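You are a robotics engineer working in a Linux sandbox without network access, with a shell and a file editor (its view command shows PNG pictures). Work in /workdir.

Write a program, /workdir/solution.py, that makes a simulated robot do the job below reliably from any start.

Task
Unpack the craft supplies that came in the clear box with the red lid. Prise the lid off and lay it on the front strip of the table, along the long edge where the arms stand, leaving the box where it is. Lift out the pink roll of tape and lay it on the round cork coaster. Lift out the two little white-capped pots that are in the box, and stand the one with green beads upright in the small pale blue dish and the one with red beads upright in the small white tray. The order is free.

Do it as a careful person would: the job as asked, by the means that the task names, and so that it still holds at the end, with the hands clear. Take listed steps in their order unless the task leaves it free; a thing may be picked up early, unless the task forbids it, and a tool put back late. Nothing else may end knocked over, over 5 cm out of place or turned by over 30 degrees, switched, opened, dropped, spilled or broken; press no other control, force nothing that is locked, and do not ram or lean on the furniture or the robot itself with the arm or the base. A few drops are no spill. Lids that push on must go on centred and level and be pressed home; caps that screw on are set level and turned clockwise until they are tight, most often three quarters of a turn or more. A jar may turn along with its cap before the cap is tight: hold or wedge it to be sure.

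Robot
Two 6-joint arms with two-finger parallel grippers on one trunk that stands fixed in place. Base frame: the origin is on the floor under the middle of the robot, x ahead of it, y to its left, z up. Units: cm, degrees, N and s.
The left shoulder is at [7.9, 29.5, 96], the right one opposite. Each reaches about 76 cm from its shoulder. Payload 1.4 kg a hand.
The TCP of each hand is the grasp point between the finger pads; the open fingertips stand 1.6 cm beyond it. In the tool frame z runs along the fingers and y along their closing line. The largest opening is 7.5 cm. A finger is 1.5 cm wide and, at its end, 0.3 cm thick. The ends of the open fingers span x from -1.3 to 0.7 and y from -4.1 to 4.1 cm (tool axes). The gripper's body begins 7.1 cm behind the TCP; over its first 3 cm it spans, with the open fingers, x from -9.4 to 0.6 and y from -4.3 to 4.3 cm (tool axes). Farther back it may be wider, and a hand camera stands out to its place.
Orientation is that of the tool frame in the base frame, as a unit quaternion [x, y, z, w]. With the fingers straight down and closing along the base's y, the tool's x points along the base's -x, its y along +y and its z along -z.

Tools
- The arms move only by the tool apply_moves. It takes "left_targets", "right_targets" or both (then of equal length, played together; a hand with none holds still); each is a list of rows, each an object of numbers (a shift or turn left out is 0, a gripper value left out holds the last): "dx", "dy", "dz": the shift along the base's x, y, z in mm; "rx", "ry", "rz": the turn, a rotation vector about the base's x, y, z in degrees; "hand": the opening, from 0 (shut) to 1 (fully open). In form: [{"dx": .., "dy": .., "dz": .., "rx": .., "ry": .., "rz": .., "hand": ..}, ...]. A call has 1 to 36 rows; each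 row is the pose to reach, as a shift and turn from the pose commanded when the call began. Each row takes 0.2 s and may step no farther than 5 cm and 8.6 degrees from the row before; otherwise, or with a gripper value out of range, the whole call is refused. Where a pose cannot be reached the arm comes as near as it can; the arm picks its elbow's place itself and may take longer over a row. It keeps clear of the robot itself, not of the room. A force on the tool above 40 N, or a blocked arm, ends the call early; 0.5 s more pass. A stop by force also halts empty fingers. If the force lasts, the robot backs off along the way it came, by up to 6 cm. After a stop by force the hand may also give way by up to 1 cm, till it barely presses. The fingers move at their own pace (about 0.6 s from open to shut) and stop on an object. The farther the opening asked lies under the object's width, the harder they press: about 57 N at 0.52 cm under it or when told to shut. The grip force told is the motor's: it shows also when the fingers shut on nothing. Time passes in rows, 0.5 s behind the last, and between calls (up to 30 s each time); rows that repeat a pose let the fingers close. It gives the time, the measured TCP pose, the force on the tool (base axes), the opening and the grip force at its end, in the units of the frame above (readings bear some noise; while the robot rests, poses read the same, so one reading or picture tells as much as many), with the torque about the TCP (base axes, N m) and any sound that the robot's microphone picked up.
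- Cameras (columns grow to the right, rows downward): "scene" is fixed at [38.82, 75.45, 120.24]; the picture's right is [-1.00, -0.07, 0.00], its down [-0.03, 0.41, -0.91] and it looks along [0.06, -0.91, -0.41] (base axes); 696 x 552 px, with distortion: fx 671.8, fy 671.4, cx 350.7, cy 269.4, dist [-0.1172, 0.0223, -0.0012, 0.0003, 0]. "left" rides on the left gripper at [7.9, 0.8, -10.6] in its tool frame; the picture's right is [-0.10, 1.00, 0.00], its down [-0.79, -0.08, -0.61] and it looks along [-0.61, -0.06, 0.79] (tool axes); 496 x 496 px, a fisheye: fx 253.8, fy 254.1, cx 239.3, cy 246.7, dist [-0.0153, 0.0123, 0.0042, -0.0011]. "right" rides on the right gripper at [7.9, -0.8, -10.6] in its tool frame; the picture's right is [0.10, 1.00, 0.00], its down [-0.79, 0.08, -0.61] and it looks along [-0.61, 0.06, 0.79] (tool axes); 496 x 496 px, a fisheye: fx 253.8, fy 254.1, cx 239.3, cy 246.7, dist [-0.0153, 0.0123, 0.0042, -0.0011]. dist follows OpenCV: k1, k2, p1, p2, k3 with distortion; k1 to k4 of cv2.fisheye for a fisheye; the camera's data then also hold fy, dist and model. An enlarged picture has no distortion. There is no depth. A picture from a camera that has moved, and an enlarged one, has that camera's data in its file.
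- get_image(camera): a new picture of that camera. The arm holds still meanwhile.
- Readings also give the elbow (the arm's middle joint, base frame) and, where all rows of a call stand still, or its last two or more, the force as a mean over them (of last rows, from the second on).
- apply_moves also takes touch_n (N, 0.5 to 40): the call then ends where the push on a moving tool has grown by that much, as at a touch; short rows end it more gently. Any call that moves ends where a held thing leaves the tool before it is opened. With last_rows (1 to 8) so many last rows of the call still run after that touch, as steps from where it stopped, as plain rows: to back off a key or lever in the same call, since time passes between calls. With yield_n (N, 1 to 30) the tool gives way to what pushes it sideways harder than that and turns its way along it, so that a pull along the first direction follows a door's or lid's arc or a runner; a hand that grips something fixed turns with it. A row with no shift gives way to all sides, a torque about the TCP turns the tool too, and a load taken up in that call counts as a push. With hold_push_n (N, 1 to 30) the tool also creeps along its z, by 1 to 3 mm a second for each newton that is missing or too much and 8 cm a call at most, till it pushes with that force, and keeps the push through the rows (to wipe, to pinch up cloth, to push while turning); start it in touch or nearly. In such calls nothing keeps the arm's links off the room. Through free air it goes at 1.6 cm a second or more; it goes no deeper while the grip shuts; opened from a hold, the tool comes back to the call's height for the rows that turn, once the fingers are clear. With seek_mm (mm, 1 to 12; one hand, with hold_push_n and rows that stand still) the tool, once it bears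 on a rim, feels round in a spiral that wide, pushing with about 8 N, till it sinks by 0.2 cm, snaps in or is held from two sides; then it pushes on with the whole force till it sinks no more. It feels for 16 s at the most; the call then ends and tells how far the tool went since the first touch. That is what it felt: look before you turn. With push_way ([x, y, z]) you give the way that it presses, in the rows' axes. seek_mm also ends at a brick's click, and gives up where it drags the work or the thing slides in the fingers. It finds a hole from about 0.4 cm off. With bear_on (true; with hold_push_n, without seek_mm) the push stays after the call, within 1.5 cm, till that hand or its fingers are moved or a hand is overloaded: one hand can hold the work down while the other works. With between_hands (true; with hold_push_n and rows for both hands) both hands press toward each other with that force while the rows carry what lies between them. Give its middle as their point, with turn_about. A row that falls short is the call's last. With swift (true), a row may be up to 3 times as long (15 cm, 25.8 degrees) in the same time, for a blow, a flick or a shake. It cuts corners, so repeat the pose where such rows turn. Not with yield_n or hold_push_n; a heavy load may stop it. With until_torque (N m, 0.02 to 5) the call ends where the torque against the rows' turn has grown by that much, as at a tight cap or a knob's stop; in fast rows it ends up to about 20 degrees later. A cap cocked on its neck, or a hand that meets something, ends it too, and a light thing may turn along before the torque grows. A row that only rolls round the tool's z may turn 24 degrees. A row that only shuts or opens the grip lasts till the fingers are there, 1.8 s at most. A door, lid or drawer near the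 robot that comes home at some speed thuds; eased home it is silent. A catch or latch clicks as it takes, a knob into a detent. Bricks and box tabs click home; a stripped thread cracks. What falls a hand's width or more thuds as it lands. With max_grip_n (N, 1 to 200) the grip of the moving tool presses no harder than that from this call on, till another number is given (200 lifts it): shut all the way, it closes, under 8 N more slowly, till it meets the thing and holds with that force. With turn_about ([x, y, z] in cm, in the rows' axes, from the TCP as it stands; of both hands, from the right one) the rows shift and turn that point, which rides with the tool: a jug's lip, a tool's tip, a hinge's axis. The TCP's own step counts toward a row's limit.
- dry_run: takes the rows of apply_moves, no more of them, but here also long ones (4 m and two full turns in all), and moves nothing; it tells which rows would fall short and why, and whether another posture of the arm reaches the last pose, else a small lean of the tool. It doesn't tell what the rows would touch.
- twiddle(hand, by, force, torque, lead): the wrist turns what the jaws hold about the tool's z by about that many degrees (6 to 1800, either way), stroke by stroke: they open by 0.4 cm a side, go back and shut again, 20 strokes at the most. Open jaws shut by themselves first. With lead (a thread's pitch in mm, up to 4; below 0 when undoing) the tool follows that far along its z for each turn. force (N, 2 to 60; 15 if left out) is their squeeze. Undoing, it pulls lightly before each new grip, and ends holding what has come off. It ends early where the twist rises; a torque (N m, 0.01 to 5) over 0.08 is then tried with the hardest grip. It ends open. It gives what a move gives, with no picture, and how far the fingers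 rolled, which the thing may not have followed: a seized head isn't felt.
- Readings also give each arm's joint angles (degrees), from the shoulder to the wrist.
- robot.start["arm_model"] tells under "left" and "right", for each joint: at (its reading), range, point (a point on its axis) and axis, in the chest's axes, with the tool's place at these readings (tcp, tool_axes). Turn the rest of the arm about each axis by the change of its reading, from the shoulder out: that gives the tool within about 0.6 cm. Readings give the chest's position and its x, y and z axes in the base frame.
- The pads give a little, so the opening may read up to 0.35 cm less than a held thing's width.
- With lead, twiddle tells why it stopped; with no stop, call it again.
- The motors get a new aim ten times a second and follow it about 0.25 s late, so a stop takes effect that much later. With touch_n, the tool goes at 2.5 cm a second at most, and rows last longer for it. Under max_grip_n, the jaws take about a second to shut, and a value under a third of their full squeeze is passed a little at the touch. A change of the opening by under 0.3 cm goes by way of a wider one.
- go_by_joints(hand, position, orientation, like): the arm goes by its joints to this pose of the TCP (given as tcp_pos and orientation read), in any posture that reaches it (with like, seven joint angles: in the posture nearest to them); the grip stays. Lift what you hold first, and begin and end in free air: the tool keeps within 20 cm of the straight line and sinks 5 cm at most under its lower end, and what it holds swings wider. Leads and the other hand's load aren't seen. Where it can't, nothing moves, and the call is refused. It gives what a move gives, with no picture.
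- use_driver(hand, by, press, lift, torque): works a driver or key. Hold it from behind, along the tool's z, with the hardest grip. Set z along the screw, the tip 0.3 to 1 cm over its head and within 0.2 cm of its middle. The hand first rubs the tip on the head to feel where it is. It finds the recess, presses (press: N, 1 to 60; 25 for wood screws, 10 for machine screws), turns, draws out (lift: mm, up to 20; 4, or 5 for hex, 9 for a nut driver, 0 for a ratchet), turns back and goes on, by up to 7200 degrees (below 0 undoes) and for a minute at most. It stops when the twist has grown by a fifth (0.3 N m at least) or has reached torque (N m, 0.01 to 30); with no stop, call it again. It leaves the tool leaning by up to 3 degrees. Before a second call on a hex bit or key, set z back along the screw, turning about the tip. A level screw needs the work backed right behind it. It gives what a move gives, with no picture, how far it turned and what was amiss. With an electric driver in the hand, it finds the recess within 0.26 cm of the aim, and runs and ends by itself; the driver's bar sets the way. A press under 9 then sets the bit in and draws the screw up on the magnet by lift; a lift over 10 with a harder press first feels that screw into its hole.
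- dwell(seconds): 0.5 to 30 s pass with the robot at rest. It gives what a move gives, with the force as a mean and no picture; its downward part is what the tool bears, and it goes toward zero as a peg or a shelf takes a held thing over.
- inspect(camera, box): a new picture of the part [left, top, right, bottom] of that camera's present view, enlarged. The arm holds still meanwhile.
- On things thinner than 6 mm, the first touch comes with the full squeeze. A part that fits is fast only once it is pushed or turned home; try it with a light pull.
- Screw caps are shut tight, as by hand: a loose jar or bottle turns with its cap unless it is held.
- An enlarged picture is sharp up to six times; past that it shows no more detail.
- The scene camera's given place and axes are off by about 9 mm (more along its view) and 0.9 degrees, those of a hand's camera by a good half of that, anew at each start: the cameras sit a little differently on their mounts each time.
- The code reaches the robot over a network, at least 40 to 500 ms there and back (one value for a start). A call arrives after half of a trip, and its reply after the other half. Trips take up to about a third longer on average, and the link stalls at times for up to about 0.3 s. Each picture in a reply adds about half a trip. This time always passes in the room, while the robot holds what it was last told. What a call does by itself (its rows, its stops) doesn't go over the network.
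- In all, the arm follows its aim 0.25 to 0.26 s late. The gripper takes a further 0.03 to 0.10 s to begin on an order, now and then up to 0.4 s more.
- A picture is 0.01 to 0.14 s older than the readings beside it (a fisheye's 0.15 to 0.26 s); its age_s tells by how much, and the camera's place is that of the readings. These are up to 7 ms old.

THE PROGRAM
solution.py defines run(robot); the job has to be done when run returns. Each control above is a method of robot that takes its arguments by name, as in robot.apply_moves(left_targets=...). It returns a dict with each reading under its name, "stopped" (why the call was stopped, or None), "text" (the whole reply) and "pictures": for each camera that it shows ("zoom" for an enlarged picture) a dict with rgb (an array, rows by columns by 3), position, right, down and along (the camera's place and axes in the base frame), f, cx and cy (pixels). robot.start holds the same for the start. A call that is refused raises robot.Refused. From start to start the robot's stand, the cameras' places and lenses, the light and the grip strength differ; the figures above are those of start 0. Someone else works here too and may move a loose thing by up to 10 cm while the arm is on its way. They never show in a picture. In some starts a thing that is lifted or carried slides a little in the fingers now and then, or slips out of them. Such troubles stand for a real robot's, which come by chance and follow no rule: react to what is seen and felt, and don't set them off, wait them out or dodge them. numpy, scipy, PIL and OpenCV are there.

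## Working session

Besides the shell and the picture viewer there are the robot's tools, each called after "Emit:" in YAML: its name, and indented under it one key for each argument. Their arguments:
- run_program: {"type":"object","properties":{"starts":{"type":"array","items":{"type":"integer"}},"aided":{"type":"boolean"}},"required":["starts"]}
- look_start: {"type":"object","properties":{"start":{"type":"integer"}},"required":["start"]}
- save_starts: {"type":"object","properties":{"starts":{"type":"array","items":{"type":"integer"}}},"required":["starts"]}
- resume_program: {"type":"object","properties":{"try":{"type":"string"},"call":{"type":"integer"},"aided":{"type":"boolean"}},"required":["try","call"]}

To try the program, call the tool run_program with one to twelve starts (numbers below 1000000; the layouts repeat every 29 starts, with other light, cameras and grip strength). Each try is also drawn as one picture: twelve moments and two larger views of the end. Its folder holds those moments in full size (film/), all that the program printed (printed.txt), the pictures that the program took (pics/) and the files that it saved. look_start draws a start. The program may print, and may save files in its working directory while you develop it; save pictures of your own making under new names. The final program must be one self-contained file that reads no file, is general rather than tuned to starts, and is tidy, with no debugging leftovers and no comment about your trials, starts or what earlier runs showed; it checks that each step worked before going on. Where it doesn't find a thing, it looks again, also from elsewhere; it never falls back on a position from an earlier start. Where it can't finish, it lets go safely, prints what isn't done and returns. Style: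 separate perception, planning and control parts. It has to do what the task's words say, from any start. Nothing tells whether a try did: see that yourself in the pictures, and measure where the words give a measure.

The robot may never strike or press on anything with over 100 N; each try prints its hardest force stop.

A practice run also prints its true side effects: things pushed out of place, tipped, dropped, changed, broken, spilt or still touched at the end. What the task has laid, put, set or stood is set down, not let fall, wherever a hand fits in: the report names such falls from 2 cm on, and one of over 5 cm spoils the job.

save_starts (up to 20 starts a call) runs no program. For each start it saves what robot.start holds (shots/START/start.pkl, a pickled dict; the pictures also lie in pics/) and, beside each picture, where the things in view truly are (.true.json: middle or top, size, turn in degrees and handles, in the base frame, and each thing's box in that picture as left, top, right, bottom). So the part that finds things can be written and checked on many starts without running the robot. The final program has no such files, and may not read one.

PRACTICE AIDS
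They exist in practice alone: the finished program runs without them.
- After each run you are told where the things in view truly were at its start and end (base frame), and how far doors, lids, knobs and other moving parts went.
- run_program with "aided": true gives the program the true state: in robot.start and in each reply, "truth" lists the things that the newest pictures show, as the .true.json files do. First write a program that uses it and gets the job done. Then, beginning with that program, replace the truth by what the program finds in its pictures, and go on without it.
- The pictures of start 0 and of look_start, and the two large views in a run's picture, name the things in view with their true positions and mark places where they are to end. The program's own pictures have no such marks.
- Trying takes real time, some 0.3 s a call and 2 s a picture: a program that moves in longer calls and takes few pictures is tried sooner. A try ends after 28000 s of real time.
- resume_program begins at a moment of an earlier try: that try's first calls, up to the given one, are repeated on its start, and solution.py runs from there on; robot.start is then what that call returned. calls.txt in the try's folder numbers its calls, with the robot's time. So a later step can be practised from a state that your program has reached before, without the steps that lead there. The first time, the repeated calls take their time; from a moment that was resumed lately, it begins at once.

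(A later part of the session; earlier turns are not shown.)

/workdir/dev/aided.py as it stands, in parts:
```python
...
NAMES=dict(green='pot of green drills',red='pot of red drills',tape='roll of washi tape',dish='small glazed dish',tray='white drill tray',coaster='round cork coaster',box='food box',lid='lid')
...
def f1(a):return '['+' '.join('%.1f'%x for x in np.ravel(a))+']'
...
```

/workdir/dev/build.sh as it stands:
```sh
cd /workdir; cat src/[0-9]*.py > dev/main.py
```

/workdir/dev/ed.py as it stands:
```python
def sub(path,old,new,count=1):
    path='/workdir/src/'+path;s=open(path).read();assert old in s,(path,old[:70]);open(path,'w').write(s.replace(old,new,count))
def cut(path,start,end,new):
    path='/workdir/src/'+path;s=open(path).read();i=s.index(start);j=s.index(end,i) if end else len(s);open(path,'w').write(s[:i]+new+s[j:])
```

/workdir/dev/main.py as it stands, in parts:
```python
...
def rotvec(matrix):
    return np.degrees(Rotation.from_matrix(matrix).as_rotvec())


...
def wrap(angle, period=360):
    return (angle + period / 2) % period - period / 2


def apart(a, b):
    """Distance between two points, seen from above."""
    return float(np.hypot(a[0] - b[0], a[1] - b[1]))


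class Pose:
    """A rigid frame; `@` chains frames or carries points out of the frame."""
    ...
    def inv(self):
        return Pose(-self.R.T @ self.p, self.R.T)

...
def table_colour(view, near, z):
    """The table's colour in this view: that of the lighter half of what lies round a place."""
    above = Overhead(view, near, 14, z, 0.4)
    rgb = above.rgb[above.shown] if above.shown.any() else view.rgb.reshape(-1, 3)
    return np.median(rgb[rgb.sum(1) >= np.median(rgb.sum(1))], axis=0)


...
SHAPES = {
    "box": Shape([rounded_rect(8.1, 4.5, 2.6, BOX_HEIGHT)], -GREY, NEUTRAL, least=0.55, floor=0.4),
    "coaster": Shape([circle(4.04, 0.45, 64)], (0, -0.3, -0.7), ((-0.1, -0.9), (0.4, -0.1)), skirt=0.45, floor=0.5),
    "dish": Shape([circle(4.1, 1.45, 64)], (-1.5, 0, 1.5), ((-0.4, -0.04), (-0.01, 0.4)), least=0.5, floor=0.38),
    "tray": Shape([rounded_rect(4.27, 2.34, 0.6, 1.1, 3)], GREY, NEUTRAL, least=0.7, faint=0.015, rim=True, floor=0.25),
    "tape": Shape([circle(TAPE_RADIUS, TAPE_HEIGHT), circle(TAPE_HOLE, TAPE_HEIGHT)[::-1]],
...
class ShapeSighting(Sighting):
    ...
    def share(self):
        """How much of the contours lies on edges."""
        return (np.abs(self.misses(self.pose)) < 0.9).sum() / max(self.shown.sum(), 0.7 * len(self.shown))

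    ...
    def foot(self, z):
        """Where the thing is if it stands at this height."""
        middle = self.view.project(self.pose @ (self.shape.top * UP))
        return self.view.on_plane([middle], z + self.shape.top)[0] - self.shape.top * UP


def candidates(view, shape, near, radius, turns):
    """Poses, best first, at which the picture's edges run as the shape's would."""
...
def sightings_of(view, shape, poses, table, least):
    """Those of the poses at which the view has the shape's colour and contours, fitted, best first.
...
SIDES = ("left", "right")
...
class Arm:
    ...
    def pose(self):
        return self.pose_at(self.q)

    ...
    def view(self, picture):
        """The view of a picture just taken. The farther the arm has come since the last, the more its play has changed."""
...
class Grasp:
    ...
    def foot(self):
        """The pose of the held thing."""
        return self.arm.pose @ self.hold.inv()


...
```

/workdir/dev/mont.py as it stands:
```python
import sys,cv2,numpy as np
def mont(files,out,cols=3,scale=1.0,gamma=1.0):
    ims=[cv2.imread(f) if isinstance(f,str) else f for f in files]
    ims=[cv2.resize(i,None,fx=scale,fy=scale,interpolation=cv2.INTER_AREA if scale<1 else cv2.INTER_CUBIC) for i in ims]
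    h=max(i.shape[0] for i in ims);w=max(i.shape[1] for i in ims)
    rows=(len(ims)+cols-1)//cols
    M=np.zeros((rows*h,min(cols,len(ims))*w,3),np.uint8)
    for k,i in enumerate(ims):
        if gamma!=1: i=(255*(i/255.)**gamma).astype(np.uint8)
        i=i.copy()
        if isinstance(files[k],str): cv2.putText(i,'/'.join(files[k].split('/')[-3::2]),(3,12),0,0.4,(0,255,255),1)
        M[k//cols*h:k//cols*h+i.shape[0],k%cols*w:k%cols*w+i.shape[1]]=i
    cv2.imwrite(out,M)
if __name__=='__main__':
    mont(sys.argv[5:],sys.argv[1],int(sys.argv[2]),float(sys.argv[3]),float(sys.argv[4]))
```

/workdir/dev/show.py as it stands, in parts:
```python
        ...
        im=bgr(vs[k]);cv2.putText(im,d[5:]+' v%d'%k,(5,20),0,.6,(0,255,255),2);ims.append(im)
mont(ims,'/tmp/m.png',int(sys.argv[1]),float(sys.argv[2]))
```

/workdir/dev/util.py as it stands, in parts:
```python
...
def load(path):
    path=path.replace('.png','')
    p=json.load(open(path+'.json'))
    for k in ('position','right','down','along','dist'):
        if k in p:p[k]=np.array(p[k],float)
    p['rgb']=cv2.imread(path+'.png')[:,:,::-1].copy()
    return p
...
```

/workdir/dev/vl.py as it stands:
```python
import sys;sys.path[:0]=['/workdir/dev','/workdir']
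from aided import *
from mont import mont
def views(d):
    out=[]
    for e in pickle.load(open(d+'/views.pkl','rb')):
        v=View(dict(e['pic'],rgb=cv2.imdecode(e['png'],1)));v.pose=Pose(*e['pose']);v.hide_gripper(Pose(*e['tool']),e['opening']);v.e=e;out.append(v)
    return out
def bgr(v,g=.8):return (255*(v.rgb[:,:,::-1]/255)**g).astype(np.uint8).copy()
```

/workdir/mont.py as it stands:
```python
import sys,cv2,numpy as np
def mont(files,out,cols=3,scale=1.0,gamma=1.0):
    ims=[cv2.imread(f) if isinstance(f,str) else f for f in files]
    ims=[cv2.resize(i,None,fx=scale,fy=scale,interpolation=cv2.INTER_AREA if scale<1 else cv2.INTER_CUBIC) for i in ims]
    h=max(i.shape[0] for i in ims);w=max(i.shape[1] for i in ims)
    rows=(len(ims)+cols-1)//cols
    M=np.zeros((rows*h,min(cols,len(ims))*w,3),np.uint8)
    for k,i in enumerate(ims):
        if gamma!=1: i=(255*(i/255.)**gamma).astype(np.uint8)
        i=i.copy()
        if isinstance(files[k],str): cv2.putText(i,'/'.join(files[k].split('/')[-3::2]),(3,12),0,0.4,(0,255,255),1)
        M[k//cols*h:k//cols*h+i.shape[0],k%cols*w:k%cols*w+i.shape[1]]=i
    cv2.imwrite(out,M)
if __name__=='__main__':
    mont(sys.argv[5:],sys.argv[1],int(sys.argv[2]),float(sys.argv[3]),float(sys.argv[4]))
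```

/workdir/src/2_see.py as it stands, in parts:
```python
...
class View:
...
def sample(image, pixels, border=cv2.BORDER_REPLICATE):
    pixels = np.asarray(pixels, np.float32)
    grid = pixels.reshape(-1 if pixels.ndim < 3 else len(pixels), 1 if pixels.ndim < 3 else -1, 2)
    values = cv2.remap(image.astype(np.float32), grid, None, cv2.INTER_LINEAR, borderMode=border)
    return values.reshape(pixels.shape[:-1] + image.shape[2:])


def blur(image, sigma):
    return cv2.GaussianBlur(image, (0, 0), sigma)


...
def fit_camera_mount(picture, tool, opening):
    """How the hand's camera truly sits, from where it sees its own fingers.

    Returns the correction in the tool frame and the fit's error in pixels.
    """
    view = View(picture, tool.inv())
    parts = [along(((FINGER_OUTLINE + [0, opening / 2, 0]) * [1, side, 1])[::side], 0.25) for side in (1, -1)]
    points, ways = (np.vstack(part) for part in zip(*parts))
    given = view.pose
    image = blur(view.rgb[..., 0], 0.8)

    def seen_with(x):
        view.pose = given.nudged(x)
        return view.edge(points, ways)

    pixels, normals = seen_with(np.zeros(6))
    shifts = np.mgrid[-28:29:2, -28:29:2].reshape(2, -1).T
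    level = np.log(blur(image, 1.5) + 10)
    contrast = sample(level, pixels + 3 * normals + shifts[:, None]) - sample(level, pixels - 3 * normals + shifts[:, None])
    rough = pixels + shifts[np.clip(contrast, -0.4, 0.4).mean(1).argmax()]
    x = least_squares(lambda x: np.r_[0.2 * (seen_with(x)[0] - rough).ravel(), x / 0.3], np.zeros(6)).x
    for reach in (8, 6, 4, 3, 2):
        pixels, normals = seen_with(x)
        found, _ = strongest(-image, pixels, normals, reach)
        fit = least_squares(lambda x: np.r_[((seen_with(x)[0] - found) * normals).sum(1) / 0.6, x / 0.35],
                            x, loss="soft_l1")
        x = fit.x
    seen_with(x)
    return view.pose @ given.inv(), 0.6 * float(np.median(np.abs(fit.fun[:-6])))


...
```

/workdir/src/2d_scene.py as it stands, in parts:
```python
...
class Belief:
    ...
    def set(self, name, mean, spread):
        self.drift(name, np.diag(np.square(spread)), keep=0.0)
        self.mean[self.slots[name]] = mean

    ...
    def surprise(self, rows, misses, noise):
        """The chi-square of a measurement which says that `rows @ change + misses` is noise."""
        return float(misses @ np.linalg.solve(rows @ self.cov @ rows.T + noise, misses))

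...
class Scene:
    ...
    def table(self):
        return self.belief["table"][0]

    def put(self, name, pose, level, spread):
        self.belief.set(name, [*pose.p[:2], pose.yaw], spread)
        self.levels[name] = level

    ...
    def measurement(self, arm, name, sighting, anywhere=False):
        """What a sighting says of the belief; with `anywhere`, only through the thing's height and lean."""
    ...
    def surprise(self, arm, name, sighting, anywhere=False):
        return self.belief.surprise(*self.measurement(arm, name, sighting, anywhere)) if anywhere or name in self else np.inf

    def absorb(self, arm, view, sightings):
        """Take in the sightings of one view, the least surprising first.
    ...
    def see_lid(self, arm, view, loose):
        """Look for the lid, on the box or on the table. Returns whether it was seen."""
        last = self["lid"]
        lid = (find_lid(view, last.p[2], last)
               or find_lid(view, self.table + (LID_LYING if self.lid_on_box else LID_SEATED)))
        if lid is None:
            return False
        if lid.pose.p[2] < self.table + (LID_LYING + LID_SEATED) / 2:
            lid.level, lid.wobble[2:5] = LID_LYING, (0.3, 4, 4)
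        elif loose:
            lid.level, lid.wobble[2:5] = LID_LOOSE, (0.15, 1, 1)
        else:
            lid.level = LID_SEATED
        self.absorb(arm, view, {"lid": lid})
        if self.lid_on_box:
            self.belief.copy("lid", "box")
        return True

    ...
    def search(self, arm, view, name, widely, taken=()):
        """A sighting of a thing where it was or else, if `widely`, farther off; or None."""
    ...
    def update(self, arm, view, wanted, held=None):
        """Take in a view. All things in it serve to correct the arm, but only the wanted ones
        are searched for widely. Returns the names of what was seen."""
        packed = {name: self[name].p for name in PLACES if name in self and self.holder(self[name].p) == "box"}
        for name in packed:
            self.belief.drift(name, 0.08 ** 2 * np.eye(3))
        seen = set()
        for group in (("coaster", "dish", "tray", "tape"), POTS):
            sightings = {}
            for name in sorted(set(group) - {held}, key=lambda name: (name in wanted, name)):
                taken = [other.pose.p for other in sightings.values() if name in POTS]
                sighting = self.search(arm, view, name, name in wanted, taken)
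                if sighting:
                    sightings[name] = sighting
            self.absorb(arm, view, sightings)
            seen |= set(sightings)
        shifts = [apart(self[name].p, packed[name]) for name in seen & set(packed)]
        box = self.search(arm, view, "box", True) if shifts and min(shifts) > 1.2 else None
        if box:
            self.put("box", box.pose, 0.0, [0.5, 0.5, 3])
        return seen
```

Emit:
save_starts:
  starts: [540,541,542,543,544,545,546,547,548,549,550,551,552,553,554,555,556,129,130,133]

```text
shots/540: start.pkl, pics/000_scene.true.json, pics/000_right.true.json, pics/000_left.true.json
shots/541: start.pkl, pics/000_scene.true.json, pics/000_right.true.json, pics/000_left.true.json
shots/542: start.pkl, pics/000_scene.true.json, pics/000_right.true.json, pics/000_left.true.json
shots/543: start.pkl, pics/000_scene.true.json, pics/000_right.true.json, pics/000_left.true.json
shots/544: start.pkl, pics/000_scene.true.json, pics/000_right.true.json, pics/000_left.true.json
shots/545: start.pkl, pics/000_scene.true.json, pics/000_right.true.json, pics/000_left.true.json
shots/546: start.pkl, pics/000_scene.true.json, pics/000_right.true.json, pics/000_left.true.json
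shots/547: start.pkl, pics/000_scene.true.json, pics/000_right.true.json, pics/000_left.true.json
shots/548: start.pkl, pics/000_scene.true.json, pics/000_right.true.json, pics/000_left.true.json
shots/549: start.pkl, pics/000_scene.true.json, pics/000_right.true.json, pics/000_left.true.json
shots/550: start.pkl, pics/000_scene.true.json, pics/000_right.true.json, pics/000_left.true.json
shots/551: start.pkl, pics/000_scene.true.json, pics/000_right.true.json, pics/000_left.true.json
shots/552: start.pkl, pics/000_scene.true.json, pics/000_right.true.json, pics/000_left.true.json
shots/553: start.pkl, pics/000_scene.true.json, pics/000_right.true.json, pics/000_left.true.json
shots/554: start.pkl, pics/000_scene.true.json, pics/000_right.true.json, pics/000_left.true.json
shots/555: start.pkl, pics/000_scene.true.json, pics/000_right.true.json, pics/000_left.true.json
shots/556: start.pkl, pics/000_scene.true.json, pics/000_right.true.json, pics/000_left.true.json
shots/129: start.pkl, pics/000_scene.true.json, pics/000_right.true.json, pics/000_left.true.json
shots/130: start.pkl, pics/000_scene.true.json, pics/000_right.true.json, pics/000_left.true.json
shots/133: start.pkl, pics/000_scene.true.json, pics/000_right.true.json, pics/000_left.true.json
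```

```bash
cd /workdir && cat > /tmp/a.py <<'E'
import sys;sys.path[:0]=['/workdir/dev']
from vl import *
ims=[]
for d,k in(('040_start111',30),('040_start113',21),('043_start127',15),('043_start123',16)):
    vs=views('runs/'+d)
    for j in(k-2,k-1,k):
        im=cv2.resize(bgr(vs[j],.7)[110:290,180:330],None,fx=1.6,fy=1.6,interpolation=cv2.INTER_CUBIC);cv2.putText(im,d[-3:]+' v%d'%j,(3,14),0,.5,(0,255,255),1);ims.append(im)
        e=vs[j].e;n=[n for n in('red','green')];print(d,j,[(n,(np.array(e['truth'][NAMES[n]]['centre'])-e.get('after',e['tool'])[0]).round(1)) for n in n if np.linalg.norm(np.array(e['truth'][NAMES[n]]['centre'])-e['tool'][0])<5],'%.1f'%(e['table']-74))
mont(ims,'/tmp/m.png',6,1.0)
E
python /tmp/a.py
```

```text
040_start111 28 [('red', array([ 0. ,  0.3, -1.8]))] -0.2
040_start111 29 [('red', array([-0.1, -0.1, -1.9]))] -0.2
040_start111 30 [('red', array([-0. , -0.1, -1.9]))] -0.2
040_start113 19 [('green', array([ 1.1,  0.6, -1.7]))] -0.2
040_start113 20 [('green', array([ 1. , -0.3, -1.6]))] -0.2
040_start113 21 [('green', array([ 1.1, -0.2, -1.7]))] -0.2
043_start127 13 [('green', array([ 0.7, -0.1, -1.9]))] -0.1
043_start127 14 [('green', array([ 0.6, -0.6, -1.9]))] -0.1
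043_start127 15 [('green', array([ 0.5, -0.5, -1.9]))] -0.1
043_start123 14 [('green', array([ 0.7,  0.1, -2. ]))] -0.2
043_start123 15 [('green', array([ 0.6, -0.3, -2. ]))] -0.2
043_start123 16 [('green', array([ 0.6, -0.3, -2.1]))] -0.2
```

View /tmp/m.png

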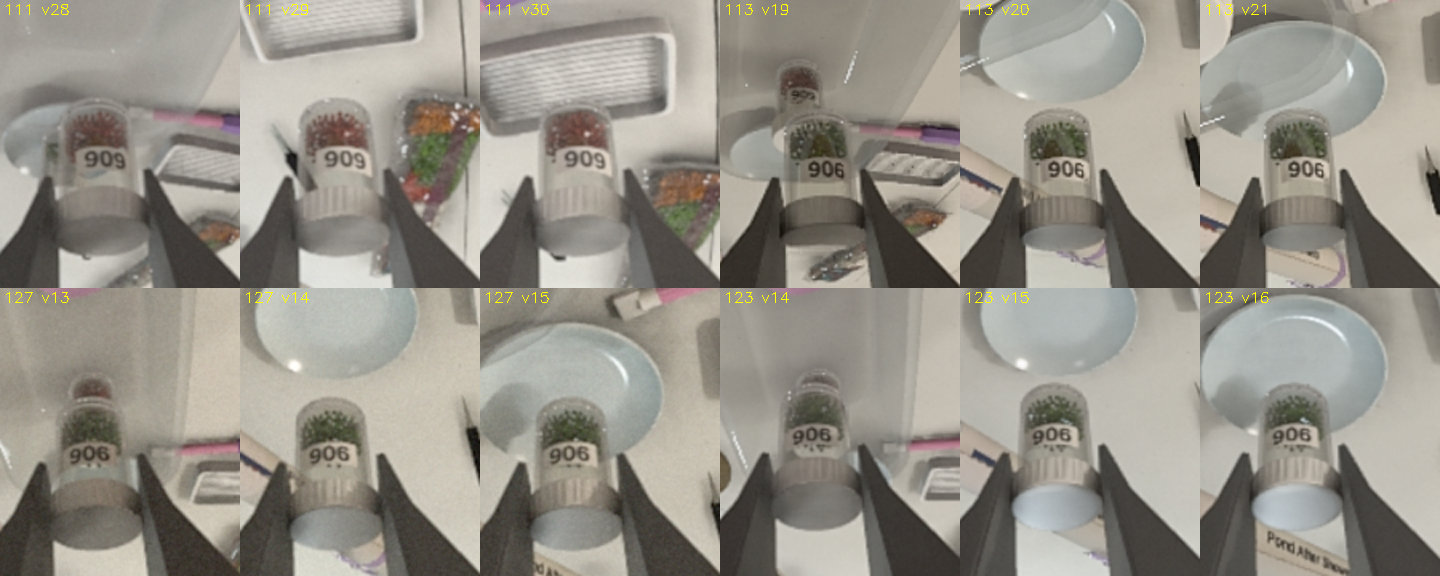

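```bash
cd /workdir && grep -B1 -A2 -n "^14[0-3]s" runs/043_start127/moves.txt | cut -c1-150 | head; grep -B2 -A1 "^17[12]s" runs/040_start113/moves.txt | cut -c1-150; grep -B2 -A1 "^299s" runs/040_start111/moves.txt | cut -c1-150;  grep -A3 "^299s" runs/040_start111/notes.txt | cut -c1-150; grep -A3 "^172s" runs/040_start113/notes.txt | cut -c1-150
```

```text
37-135s MOVE l goal [54.7 2.8 81.4] off [-0.34  0.15 -0.42] [0. 1. 0.] cmd-read [0.2 -0.0 0.6] q [30. 64. 44. 50. 92. 11.] 
38:142s MOVE l goal [54.8 2.8 79.7] off [-0.1   0.13 -0.48] [ 0.  0. -0.] cmd-read [0.2 -0.0 0.6] q [30. 66. 44. 48. 92. 11.] 
39-145s MOVE l goal [54.8 2.8 78.0] off [ 0.09 -0.12  0.53] [-0. -0.  0.] cmd-read [-0.4 0.1 -1.3] q [30. 66. 46. 45. 92. 11.] 
40-152s MOVE l goal [54.9 2.7 80.4] off [ 0.05 -0.02  0.11] [-0. -0. -0.] cmd-read [0.1 -0.1 0.7] q [30. 65. 43. 48. 92. 11.] 
159s MOVE l goal [59.2 2.2 85.4] off [ 0.1  -0.26  0.23] [-1. -1. -0.] cmd-read [0.1 0.3 -0.2] q [27. 66. 33. 47. 92. 14.] sag [-0.0 -0.5 0.3 0.2 0.1 
166s MOVE l goal [59.3 2.3 81.1] off [ 0.01  0.05 -0.15] [-0. -0.  0.] cmd-read [0.1 0.2 0.0] q [27. 68. 40. 40. 92. 14.] sag [0.0 -0.4 -0.8 0.5 0.1 0
172s MOVE l goal [59.4 2.3 79.4] off [-0.37  0.09 -0.83] [ 0.  1. -0.] cmd-read [0.2 0.1 0.2] q [27. 69. 41. 38. 91. 14.] sag [0.0 -0.3 -0.7 0.5 0.2 0
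174s MOVE l goal [59.4 2.3 77.7] off [ 0.11 -0.15  0.6 ] [-0. -0.  0.] cmd-read [-0.1 0.3 -0.8] q [27. 70. 42. 36. 91. 14.] sag [0.0 -0.3 -0.7 0.5 0.2
283s MOVE l goal [62.1 18.5 85.5] off [-0.19  0.12  0.47] [-0.  1.  0.] cmd-read [-0.2 0.5 -0.9] q [12. 71. 21. 65. 90. -4.] sag [0.3 -1.6 3.8 -1.7 2.
292s MOVE l goal [62.0 18.5 81.2] off [-0.09 -0.    0.03] [ 0. -0.  0.] cmd-read [0.1 0.4 -0.7] q [12. 64. 45. 46. 92. -5.] sag [0.3 -0.3 1.5 -1.3 2.5
299s MOVE l goal [62.0 18.5 79.5] off [-0.54  0.03 -0.72] [0. 1. 0.] cmd-read [0.3 0.3 0.7] q [13. 66. 48. 43. 92. -5.] sag [0.2 -0.2 0.6 -1.0 2.4 0.2
301s MOVE l goal [62.0 18.5 77.8] off [ 0.23 -0.05  0.54] [-0. -0. -0.] cmd-read [-0.2 0.6 -1.3] q [13. 67. 47. 41. 92. -5.] sag [0.2 -0.2 0.6 -1.0 2.
299s v30    TRUE red [61.4, 18.5, 76.8] -115 1
299s v30 over red tray | true [-0.6  0. ] 74.60 1
301s v30    TRUE red [62.2, 18.3, 76.5] -115 1
301s v30 set [ 0.23 -0.05  0.14] | true [ 0.2 -0.2] 74.20 1
311s v32 cling 0.10 [ 0.23 -0.1   2.16] | true [ 0.4 -0.2] 74.30 0
172s v21    TRUE green [60.1, 2.2, 76.9] -123 1
172s v21 over green dish | true [-0.1  0. ] 74.60 1
174s v21    TRUE green [60.6, 2.0, 76.6] -123 0
174s v21 set [ 0.11 -0.15  0.2 ] | true [ 0.4 -0.2] 74.40 0
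183s v23 cling 0.04 [ 0.44 -0.25  3.4 ] | true [ 0.5 -0.1] 74.40 0
```

```bash
cd /workdir && python - <<'E'
import sys;sys.path.insert(0,'dev')
from ed import *
cut('2_see.py','''    pixels, normals = seen_with(np.zeros(6))
    shifts''','''    for reach in (8, 6, 4, 3, 2):''','''    level, shifts = np.log(blur(image, 1.5) + 10), np.mgrid[-36:37:2, -36:37:2].reshape(2, -1).T[:, None]
    best = -np.inf
    for nearer in np.arange(-2.5, 2.6, 0.5):
        pixels, normals = seen_with(np.r_[nearer * given.R[:, 2], 0, 0, 0])
        contrast = sample(level, pixels + 3 * normals + shifts) - sample(level, pixels - 3 * normals + shifts)
        scores = np.clip(contrast, -0.4, 0.4).mean(1)
        if scores.max() > best:
            best, rough = scores.max(), pixels + shifts[scores.argmax()]
    x = least_squares(lambda x: np.r_[0.2 * (seen_with(x)[0] - rough).ravel(), x / spread], np.zeros(6)).x
''')
sub('2_see.py','''    given = view.pose
    image =''','''    given, spread = view.pose, np.array([0.45, 0.4, 0.5, 0.35, 0.35, 0.35])
    image =''')
sub('2_see.py','/ 0.6, x / 0.35],','/ 0.6, x / spread],')
E
sh dev/build.sh; cat > dev/mounttest.py <<'E'
import sys,glob,pickle,time;sys.path[:0]=['/workdir/dev']
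from vl import *
R=[]
for d in sorted(glob.glob('shots/*/start.pkl')):
    s=pickle.load(open(d,'rb'))
    for n in SIDES:
        t=time.time();m,e=fit_camera_mount(s['pictures'][n],Pose(s[n+'_tcp_pos'],Rotation.from_quat(s[n+'_orientation']).as_matrix()),s[n+'_opening']);t=time.time()-t
        c=np.array([7.9,.8 if n=='left' else -.8,-10.6]);R.append(np.r_[m@c-c,rotvec(m.R),e,t])
        if e>.19 or np.linalg.norm(R[-1][:3])>1.5:print(d,n,R[-1])
R=np.array(R);print(len(R),'mean',R.mean(0),'sd',R.std(0),'max',abs(R).max(0))
E
python dev/mounttest.py
```

```text
shots/129/start.pkl right [-1.75  0.13  1.35 -0.08 -0.42 -0.25  0.23  0.11]
shots/2/start.pkl right [-0.59 -0.56  0.71  0.27  0.67 -0.18  0.24  0.08]
shots/20/start.pkl right [-0.46 -0.34  0.99 -0.41  0.15 -0.3   0.2   0.07]
shots/21/start.pkl right [-0.41  0.11  0.17 -0.47 -0.07  0.34  0.19  0.11]
shots/27/start.pkl left [-0.83  0.5   1.31 -0.26 -0.16  0.14  0.2   0.07]
shots/514/start.pkl left [-0.48  0.88  0.71 -0.42  0.14  0.2   0.21  0.06]
shots/515/start.pkl right [ 1.09 -0.18 -1.02  0.03  0.33  0.33  0.13  0.07]
shots/517/start.pkl right [ 0.4  -0.24  0.53  0.42  0.06 -0.14  0.19  0.07]
shots/520/start.pkl right [-0.81 -0.4   1.15 -0.35 -0.68 -0.03  0.2   0.11]
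shots/535/start.pkl right [-0.47 -0.34  0.74 -0.04  0.1  -0.43  0.19  0.1 ]
shots/544/start.pkl right [-0.39 -0.66  0.02 -0.41 -0.19 -0.07  0.25  0.06]
shots/550/start.pkl right [-0.35 -0.93  0.03 -0.26 -0.23  0.03  0.23  0.07]
shots/552/start.pkl right [-0.21 -0.19  1.12 -0.    0.46  0.04  0.2   0.06]
shots/555/start.pkl left [-0.16  0.64  0.24 -1.04 -0.28  0.46  0.22  0.07]
178 mean [-0.01  0.03  0.13 -0.16  0.03 -0.07  0.14  0.09] sd [0.42 0.3  0.53 0.3  0.29 0.27 0.03 0.02] max [1.75 0.93 1.35 1.04 0.83 0.84 0.25 0.12]
```

```bash
cd /workdir && cat > /tmp/c.py <<'E'
import glob,pickle,numpy as np
n=0
for d in sorted(glob.glob('runs/0[2-4]*/views.pkl')):
    try:L=pickle.load(open(d,'rb'))
    except Exception as ex:continue
    first={};moved={}
    if len(L)<25 or 'truth' not in L[0]:continue
    n+=1
    for e in L:
        for k,t in e['truth'].items():
            if 'wax' in k or k in('lid','food box','roll of washi tape') or 'drills' in k or 'gem' in k:continue
            f=first.setdefault(k,t['centre']);dd=np.linalg.norm(np.subtract(f,t['centre']))
            if dd>1:moved[k]=round(dd,1)
    if moved:print(d,moved)
print(n)
E
python /tmp/c.py
```

```text
runs/020_start2/views.pkl {'white drill tray': np.float64(3.5)}
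runs/032_start101/views.pkl {'small glazed dish': np.float64(6.4)}
runs/034_start101/views.pkl {'small glazed dish': np.float64(3.0)}
runs/034_start106/views.pkl {'small glazed dish': np.float64(5.2)}
runs/035_start108/views.pkl {'small glazed dish': np.float64(1.5)}
runs/036_start108/views.pkl {'small glazed dish': np.float64(2.5)}
runs/041_start101/views.pkl {'small glazed dish': np.float64(2.2)}
runs/041_start105/views.pkl {'small glazed dish': np.float64(1.6)}
runs/041_start113/views.pkl {'small glazed dish': np.float64(1.4)}
63
```

```bash
cd /workdir && python - <<'E'
import sys;sys.path.insert(0,'dev')
from ed import *
cut('2d_scene.py','''        if lid.pose.p[2] < self.table + (LID_LYING''','''        self.absorb(arm, view, {"lid": lid})''','''        on_box = (LID_LOOSE, (0.15, 1, 1)) if loose else (LID_SEATED, (0.06, 0.5, 0.5))
        lying = LID_LYING, (0.3, 4, 4)
        askew = lid.pose.p[2] - self.table, (1.5, 10, 10)
        for lid.level, lid.wobble[2:5] in (on_box, lying, askew) if self.lid_on_box else (lying, on_box, askew):
            if self.surprise(arm, "lid", lid, anywhere=True) < self.UNLIKELY:
                break
''')
sub('2d_scene.py','''        """Look for the lid, on the box or on the table. Returns whether it was seen."""''','''        """Look for the lid; it stays on the box, or on the table, unless the view rules that out.
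        Returns whether it was seen."""''')
sub('2d_scene.py','''        return self.belief.surprise(*self.measurement(arm, name, sighting, anywhere)) if anywhere or name in self else np.inf
''','''        if not anywhere and name not in self:
            return np.inf
        return self.belief.surprise(*self.measurement(arm, name, sighting, anywhere))
''')
cut('2d_scene.py','''        shifts = [apart(self[name].p''',None,'''        shifts = [self[name].p - packed[name] for name in seen & set(packed) if self.shifted(name, packed[name])]
        if shifts and len(shifts) == len(seen & set(packed)):
            self.follow_box(arm, view, np.mean(shifts, axis=0))
        return seen

    def follow_box(self, arm, view, shift):
        """All that is in the box has shifted, and most likely the box with it."""
        box = self.search(arm, view, "box", True)
        if box:
            self.put("box", box.pose, 0.0, [0.5, 0.5, 3])
        else:
            self.put("box", Pose(self["box"].p + shift, self["box"].R), 0.0, [1, 1, 5])
''')
E
grep -n "box" src/2d_scene.py | head -40
```

```text
58:        self.put("box", lid, 0.0, [2, 2, 5])
77:        return table_colour(view, self["box"].p, self.table)
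132:        """Look for the lid; it stays on the box, or on the table, unless the view rules that out.
136:               or find_lid(view, self.table + (LID_LYING if self.lid_on_box else LID_SEATED)))
139:        on_box = (LID_LOOSE, (0.15, 1, 1)) if loose else (LID_SEATED, (0.06, 0.5, 0.5))
142:        for lid.level, lid.wobble[2:5] in (on_box, lying, askew) if self.lid_on_box else (lying, on_box, askew):
146:        if self.lid_on_box:
147:            self.belief.copy("lid", "box")
151:    def lid_on_box(self):
162:            box = self["box"].p
163:            searches.append((box, 32, range(0, 180, 6), True) if shape.floor else (self.floor(box), 8, [0], True))
180:        packed = {name: self[name].p for name in PLACES if name in self and self.holder(self[name].p) == "box"}
195:            self.follow_box(arm, view, np.mean(shifts, axis=0))
198:    def follow_box(self, arm, view, shift):
199:        """All that is in the box has shifted, and most likely the box with it."""
200:        box = self.search(arm, view, "box", True)
201:        if box:
202:            self.put("box", box.pose, 0.0, [0.5, 0.5, 3])
204:            self.put("box", Pose(self["box"].p + shift, self["box"].R), 0.0, [1, 1, 5])
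```

```bash
cd /workdir && sed -i 's/ if self.shifted(name, packed\[name\])\]/ if apart(self[name].p, packed[name]) > 1]/' src/2d_scene.py && sh dev/build.sh && cat > dev/boxtest.py <<'E'
import sys,glob;sys.path[:0]=['/workdir/dev']
from vl import *
R=[];N=0
for d in sorted(glob.glob('runs/043*'))[::1]+['runs/045_start130']:
    out=[]
    for k,v in enumerate(views(d)):
        e=v.e
        if 'tape' not in e['things'] or 'after' not in e:continue
        v.pose=Pose(*e['after'])@Pose(*e['tool']).inv()@v.pose
        box=Pose(*e['box']);t=e['truth']['food box']
        if apart(e['tool'][0],box.p)>9 or e['opening']<2 or 2.8<e['opening']<3.3:continue
        off=np.mean([e['things'][n][0][:2]-e['truth'][NAMES[n]]['centre'][:2] for n in('coaster','dish','tray') if n in e['things']],0)
        sh=SHAPES['box'];N+=1
        ss=sightings_of(v,sh,candidates(v,sh,box.p,4,box.yaw+np.array([-6,0,6]))[:3],table_colour(v,box.p,e['table']),0.3)
        if ss:
            s=ss[0];R.append(np.r_[s.foot(e['table'])[:2]-off-t['centre'][:2],s.pose.p[2]-e['table'],wrap(s.pose.yaw-t['yaw'],180),s.share()]);out.append('%d:'%k+f1(R[-1][:4])+'%.2f'%R[-1][4])
        else: out.append('%d:-'%k)
    print(d[-3:],*out)
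R=np.array(R)
for th in(.3,.45,.55,.63):
    A=R[R[:,4]>th];print(th,len(A),N,A.mean(0),A.std(0),abs(A).max(0))
E
python dev/boxtest.py | cut -c1-260
```

```text
116 20:[-0.1 0.3 -0.1 -0.0]0.90 21:- 28:[-0.2 -0.2 -0.0 -0.5]0.75 29:- 36:[-0.3 -1.5 -0.5 1.1]0.45 37:-
117 13:[-0.3 0.1 -0.0 0.7]0.73 14:[-0.6 -0.7 0.8 1.7]0.44 21:[0.1 -0.7 -0.6 4.7]0.48 22:[3.4 -1.2 0.7 2.4]0.32 28:[-0.6 -0.1 -1.1 2.0]0.53 29:[1.5 0.1 -0.2 0.1]0.57
118 11:[-0.9 0.8 -0.4 10.0]0.35 12:- 19:[4.1 -0.6 0.6 2.0]0.48 20:[-0.1 -0.8 0.0 -6.5]0.42 26:[2.6 0.6 -0.2 5.1]0.38 27:[-1.1 -3.2 -0.3 -10.1]0.39
119 11:[-0.5 0.1 -0.6 2.7]0.69 12:[-0.3 -0.6 0.4 0.6]0.56 19:[0.3 -0.6 0.3 4.2]0.61 20:[2.0 -0.9 1.4 0.2]0.49 27:[0.5 -0.2 0.1 5.9]0.53 28:-
120 11:[0.1 -0.4 -0.8 0.9]0.74 12:[-0.2 -0.2 -0.2 0.8]0.94 19:[-0.7 -0.4 -0.9 2.3]0.74 20:[3.2 0.9 0.9 0.3]0.45 27:[3.2 -0.8 1.1 1.7]0.52 28:[-2.3 -0.4 0.9 -1.6]0.36
121 11:[-1.3 -0.0 0.0 1.5]0.48 12:[-0.8 0.7 -0.3 8.1]0.35 19:[-0.3 -0.9 -0.2 4.8]0.35 20:[3.1 -0.7 1.5 3.4]0.48 26:[-1.3 0.0 -0.1 -0.0]0.69 27:[1.1 -0.0 -0.1 0.0]0.51
122 11:[-0.2 0.8 -0.1 8.4]0.35 12:- 19:[0.0 -1.4 -0.1 11.3]0.33 20:[2.2 -1.7 1.0 5.9]0.35 26:[-2.5 0.2 -0.1 0.0]0.69 27:[-0.9 -3.4 0.0 -11.6]0.40
123 12:[-1.3 0.1 -0.0 0.1]0.61 13:[-0.4 0.1 -0.1 0.2]0.82 20:[0.0 -1.2 -0.6 -2.0]0.52 21:[3.7 -0.9 0.8 3.4]0.45 27:[-0.5 -0.1 -0.9 -0.4]0.75 28:[1.4 -0.0 -0.8 -0.8]0.57
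124 11:[-0.2 0.8 -0.1 7.6]0.38 12:- 19:[3.4 -1.4 0.5 -1.9]0.38 20:[-0.5 -1.6 -0.2 7.6]0.37 26:- 27:[-0.1 0.3 -0.0 -0.5]0.80
125 11:[-0.3 0.2 -0.1 0.1]0.92 12:[0.3 0.6 -0.4 6.4]0.40 19:[0.0 -0.7 0.2 1.9]0.62 20:[1.1 -0.8 0.8 0.5]0.55 27:[0.6 -0.5 0.1 8.1]0.55 28:[-2.2 -1.1 1.1 -0.3]0.50
126 11:[3.3 -0.3 -0.9 1.1]0.54 12:[-0.3 -0.1 -0.1 1.2]0.86 19:[3.1 -0.7 1.0 1.2]0.38 20:- 26:[-0.4 -0.2 -1.0 0.8]0.79 27:[1.1 0.0 -0.1 0.8]0.56
127 11:[-1.4 -0.1 -0.4 2.7]0.52 12:[-0.2 -0.0 -0.2 0.0]0.73 19:[0.3 -0.6 0.1 4.1]0.58 20:[3.8 -0.8 0.9 0.0]0.41 26:[-0.6 -0.1 -0.9 -0.8]0.73 27:[0.9 0.1 -0.1 -0.7]0.61
130 11:- 12:- 29:[-0.3 -0.4 -0.5 0.3]0.78 30:[0.0 0.9 -0.1 10.5]0.41 31:- 48:[0.1 -0.4 -0.9 0.3]0.78 49:[-1.9 -0.3 -0.2 1.6]0.52 50:- 51:[-0.0 -0.3 -0.9 -0.3]0.70 52:[-1.5 -0.0 -0.1 -0.3]0.65 53:[0.9 0.1 -0.4 2.2]0.54 60:- 61:[-0.2 -0.1 -1.0 -0.6]0.68 62:[0.3 
0.3 107 127 [ 0.35 -0.55 -0.18  1.45  0.56] [1.39 0.86 0.61 3.52 0.15] [ 4.18  3.37  1.48 11.61  0.94]
0.45 75 127 [ 0.24 -0.32 -0.33  0.79  0.63] [1.25 0.52 0.6  1.87 0.12] [4.1  2.67 1.48 8.26 0.94]
0.55 48 127 [-0.12 -0.17 -0.48  0.36  0.7 ] [0.74 0.24 0.48 1.09 0.09] [2.54 0.76 1.04 4.16 0.94]
0.63 37 127 [-0.36 -0.15 -0.64  0.21  0.73] [0.48 0.19 0.39 0.74 0.07] [2.54 0.43 1.04 2.65 0.94]
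```

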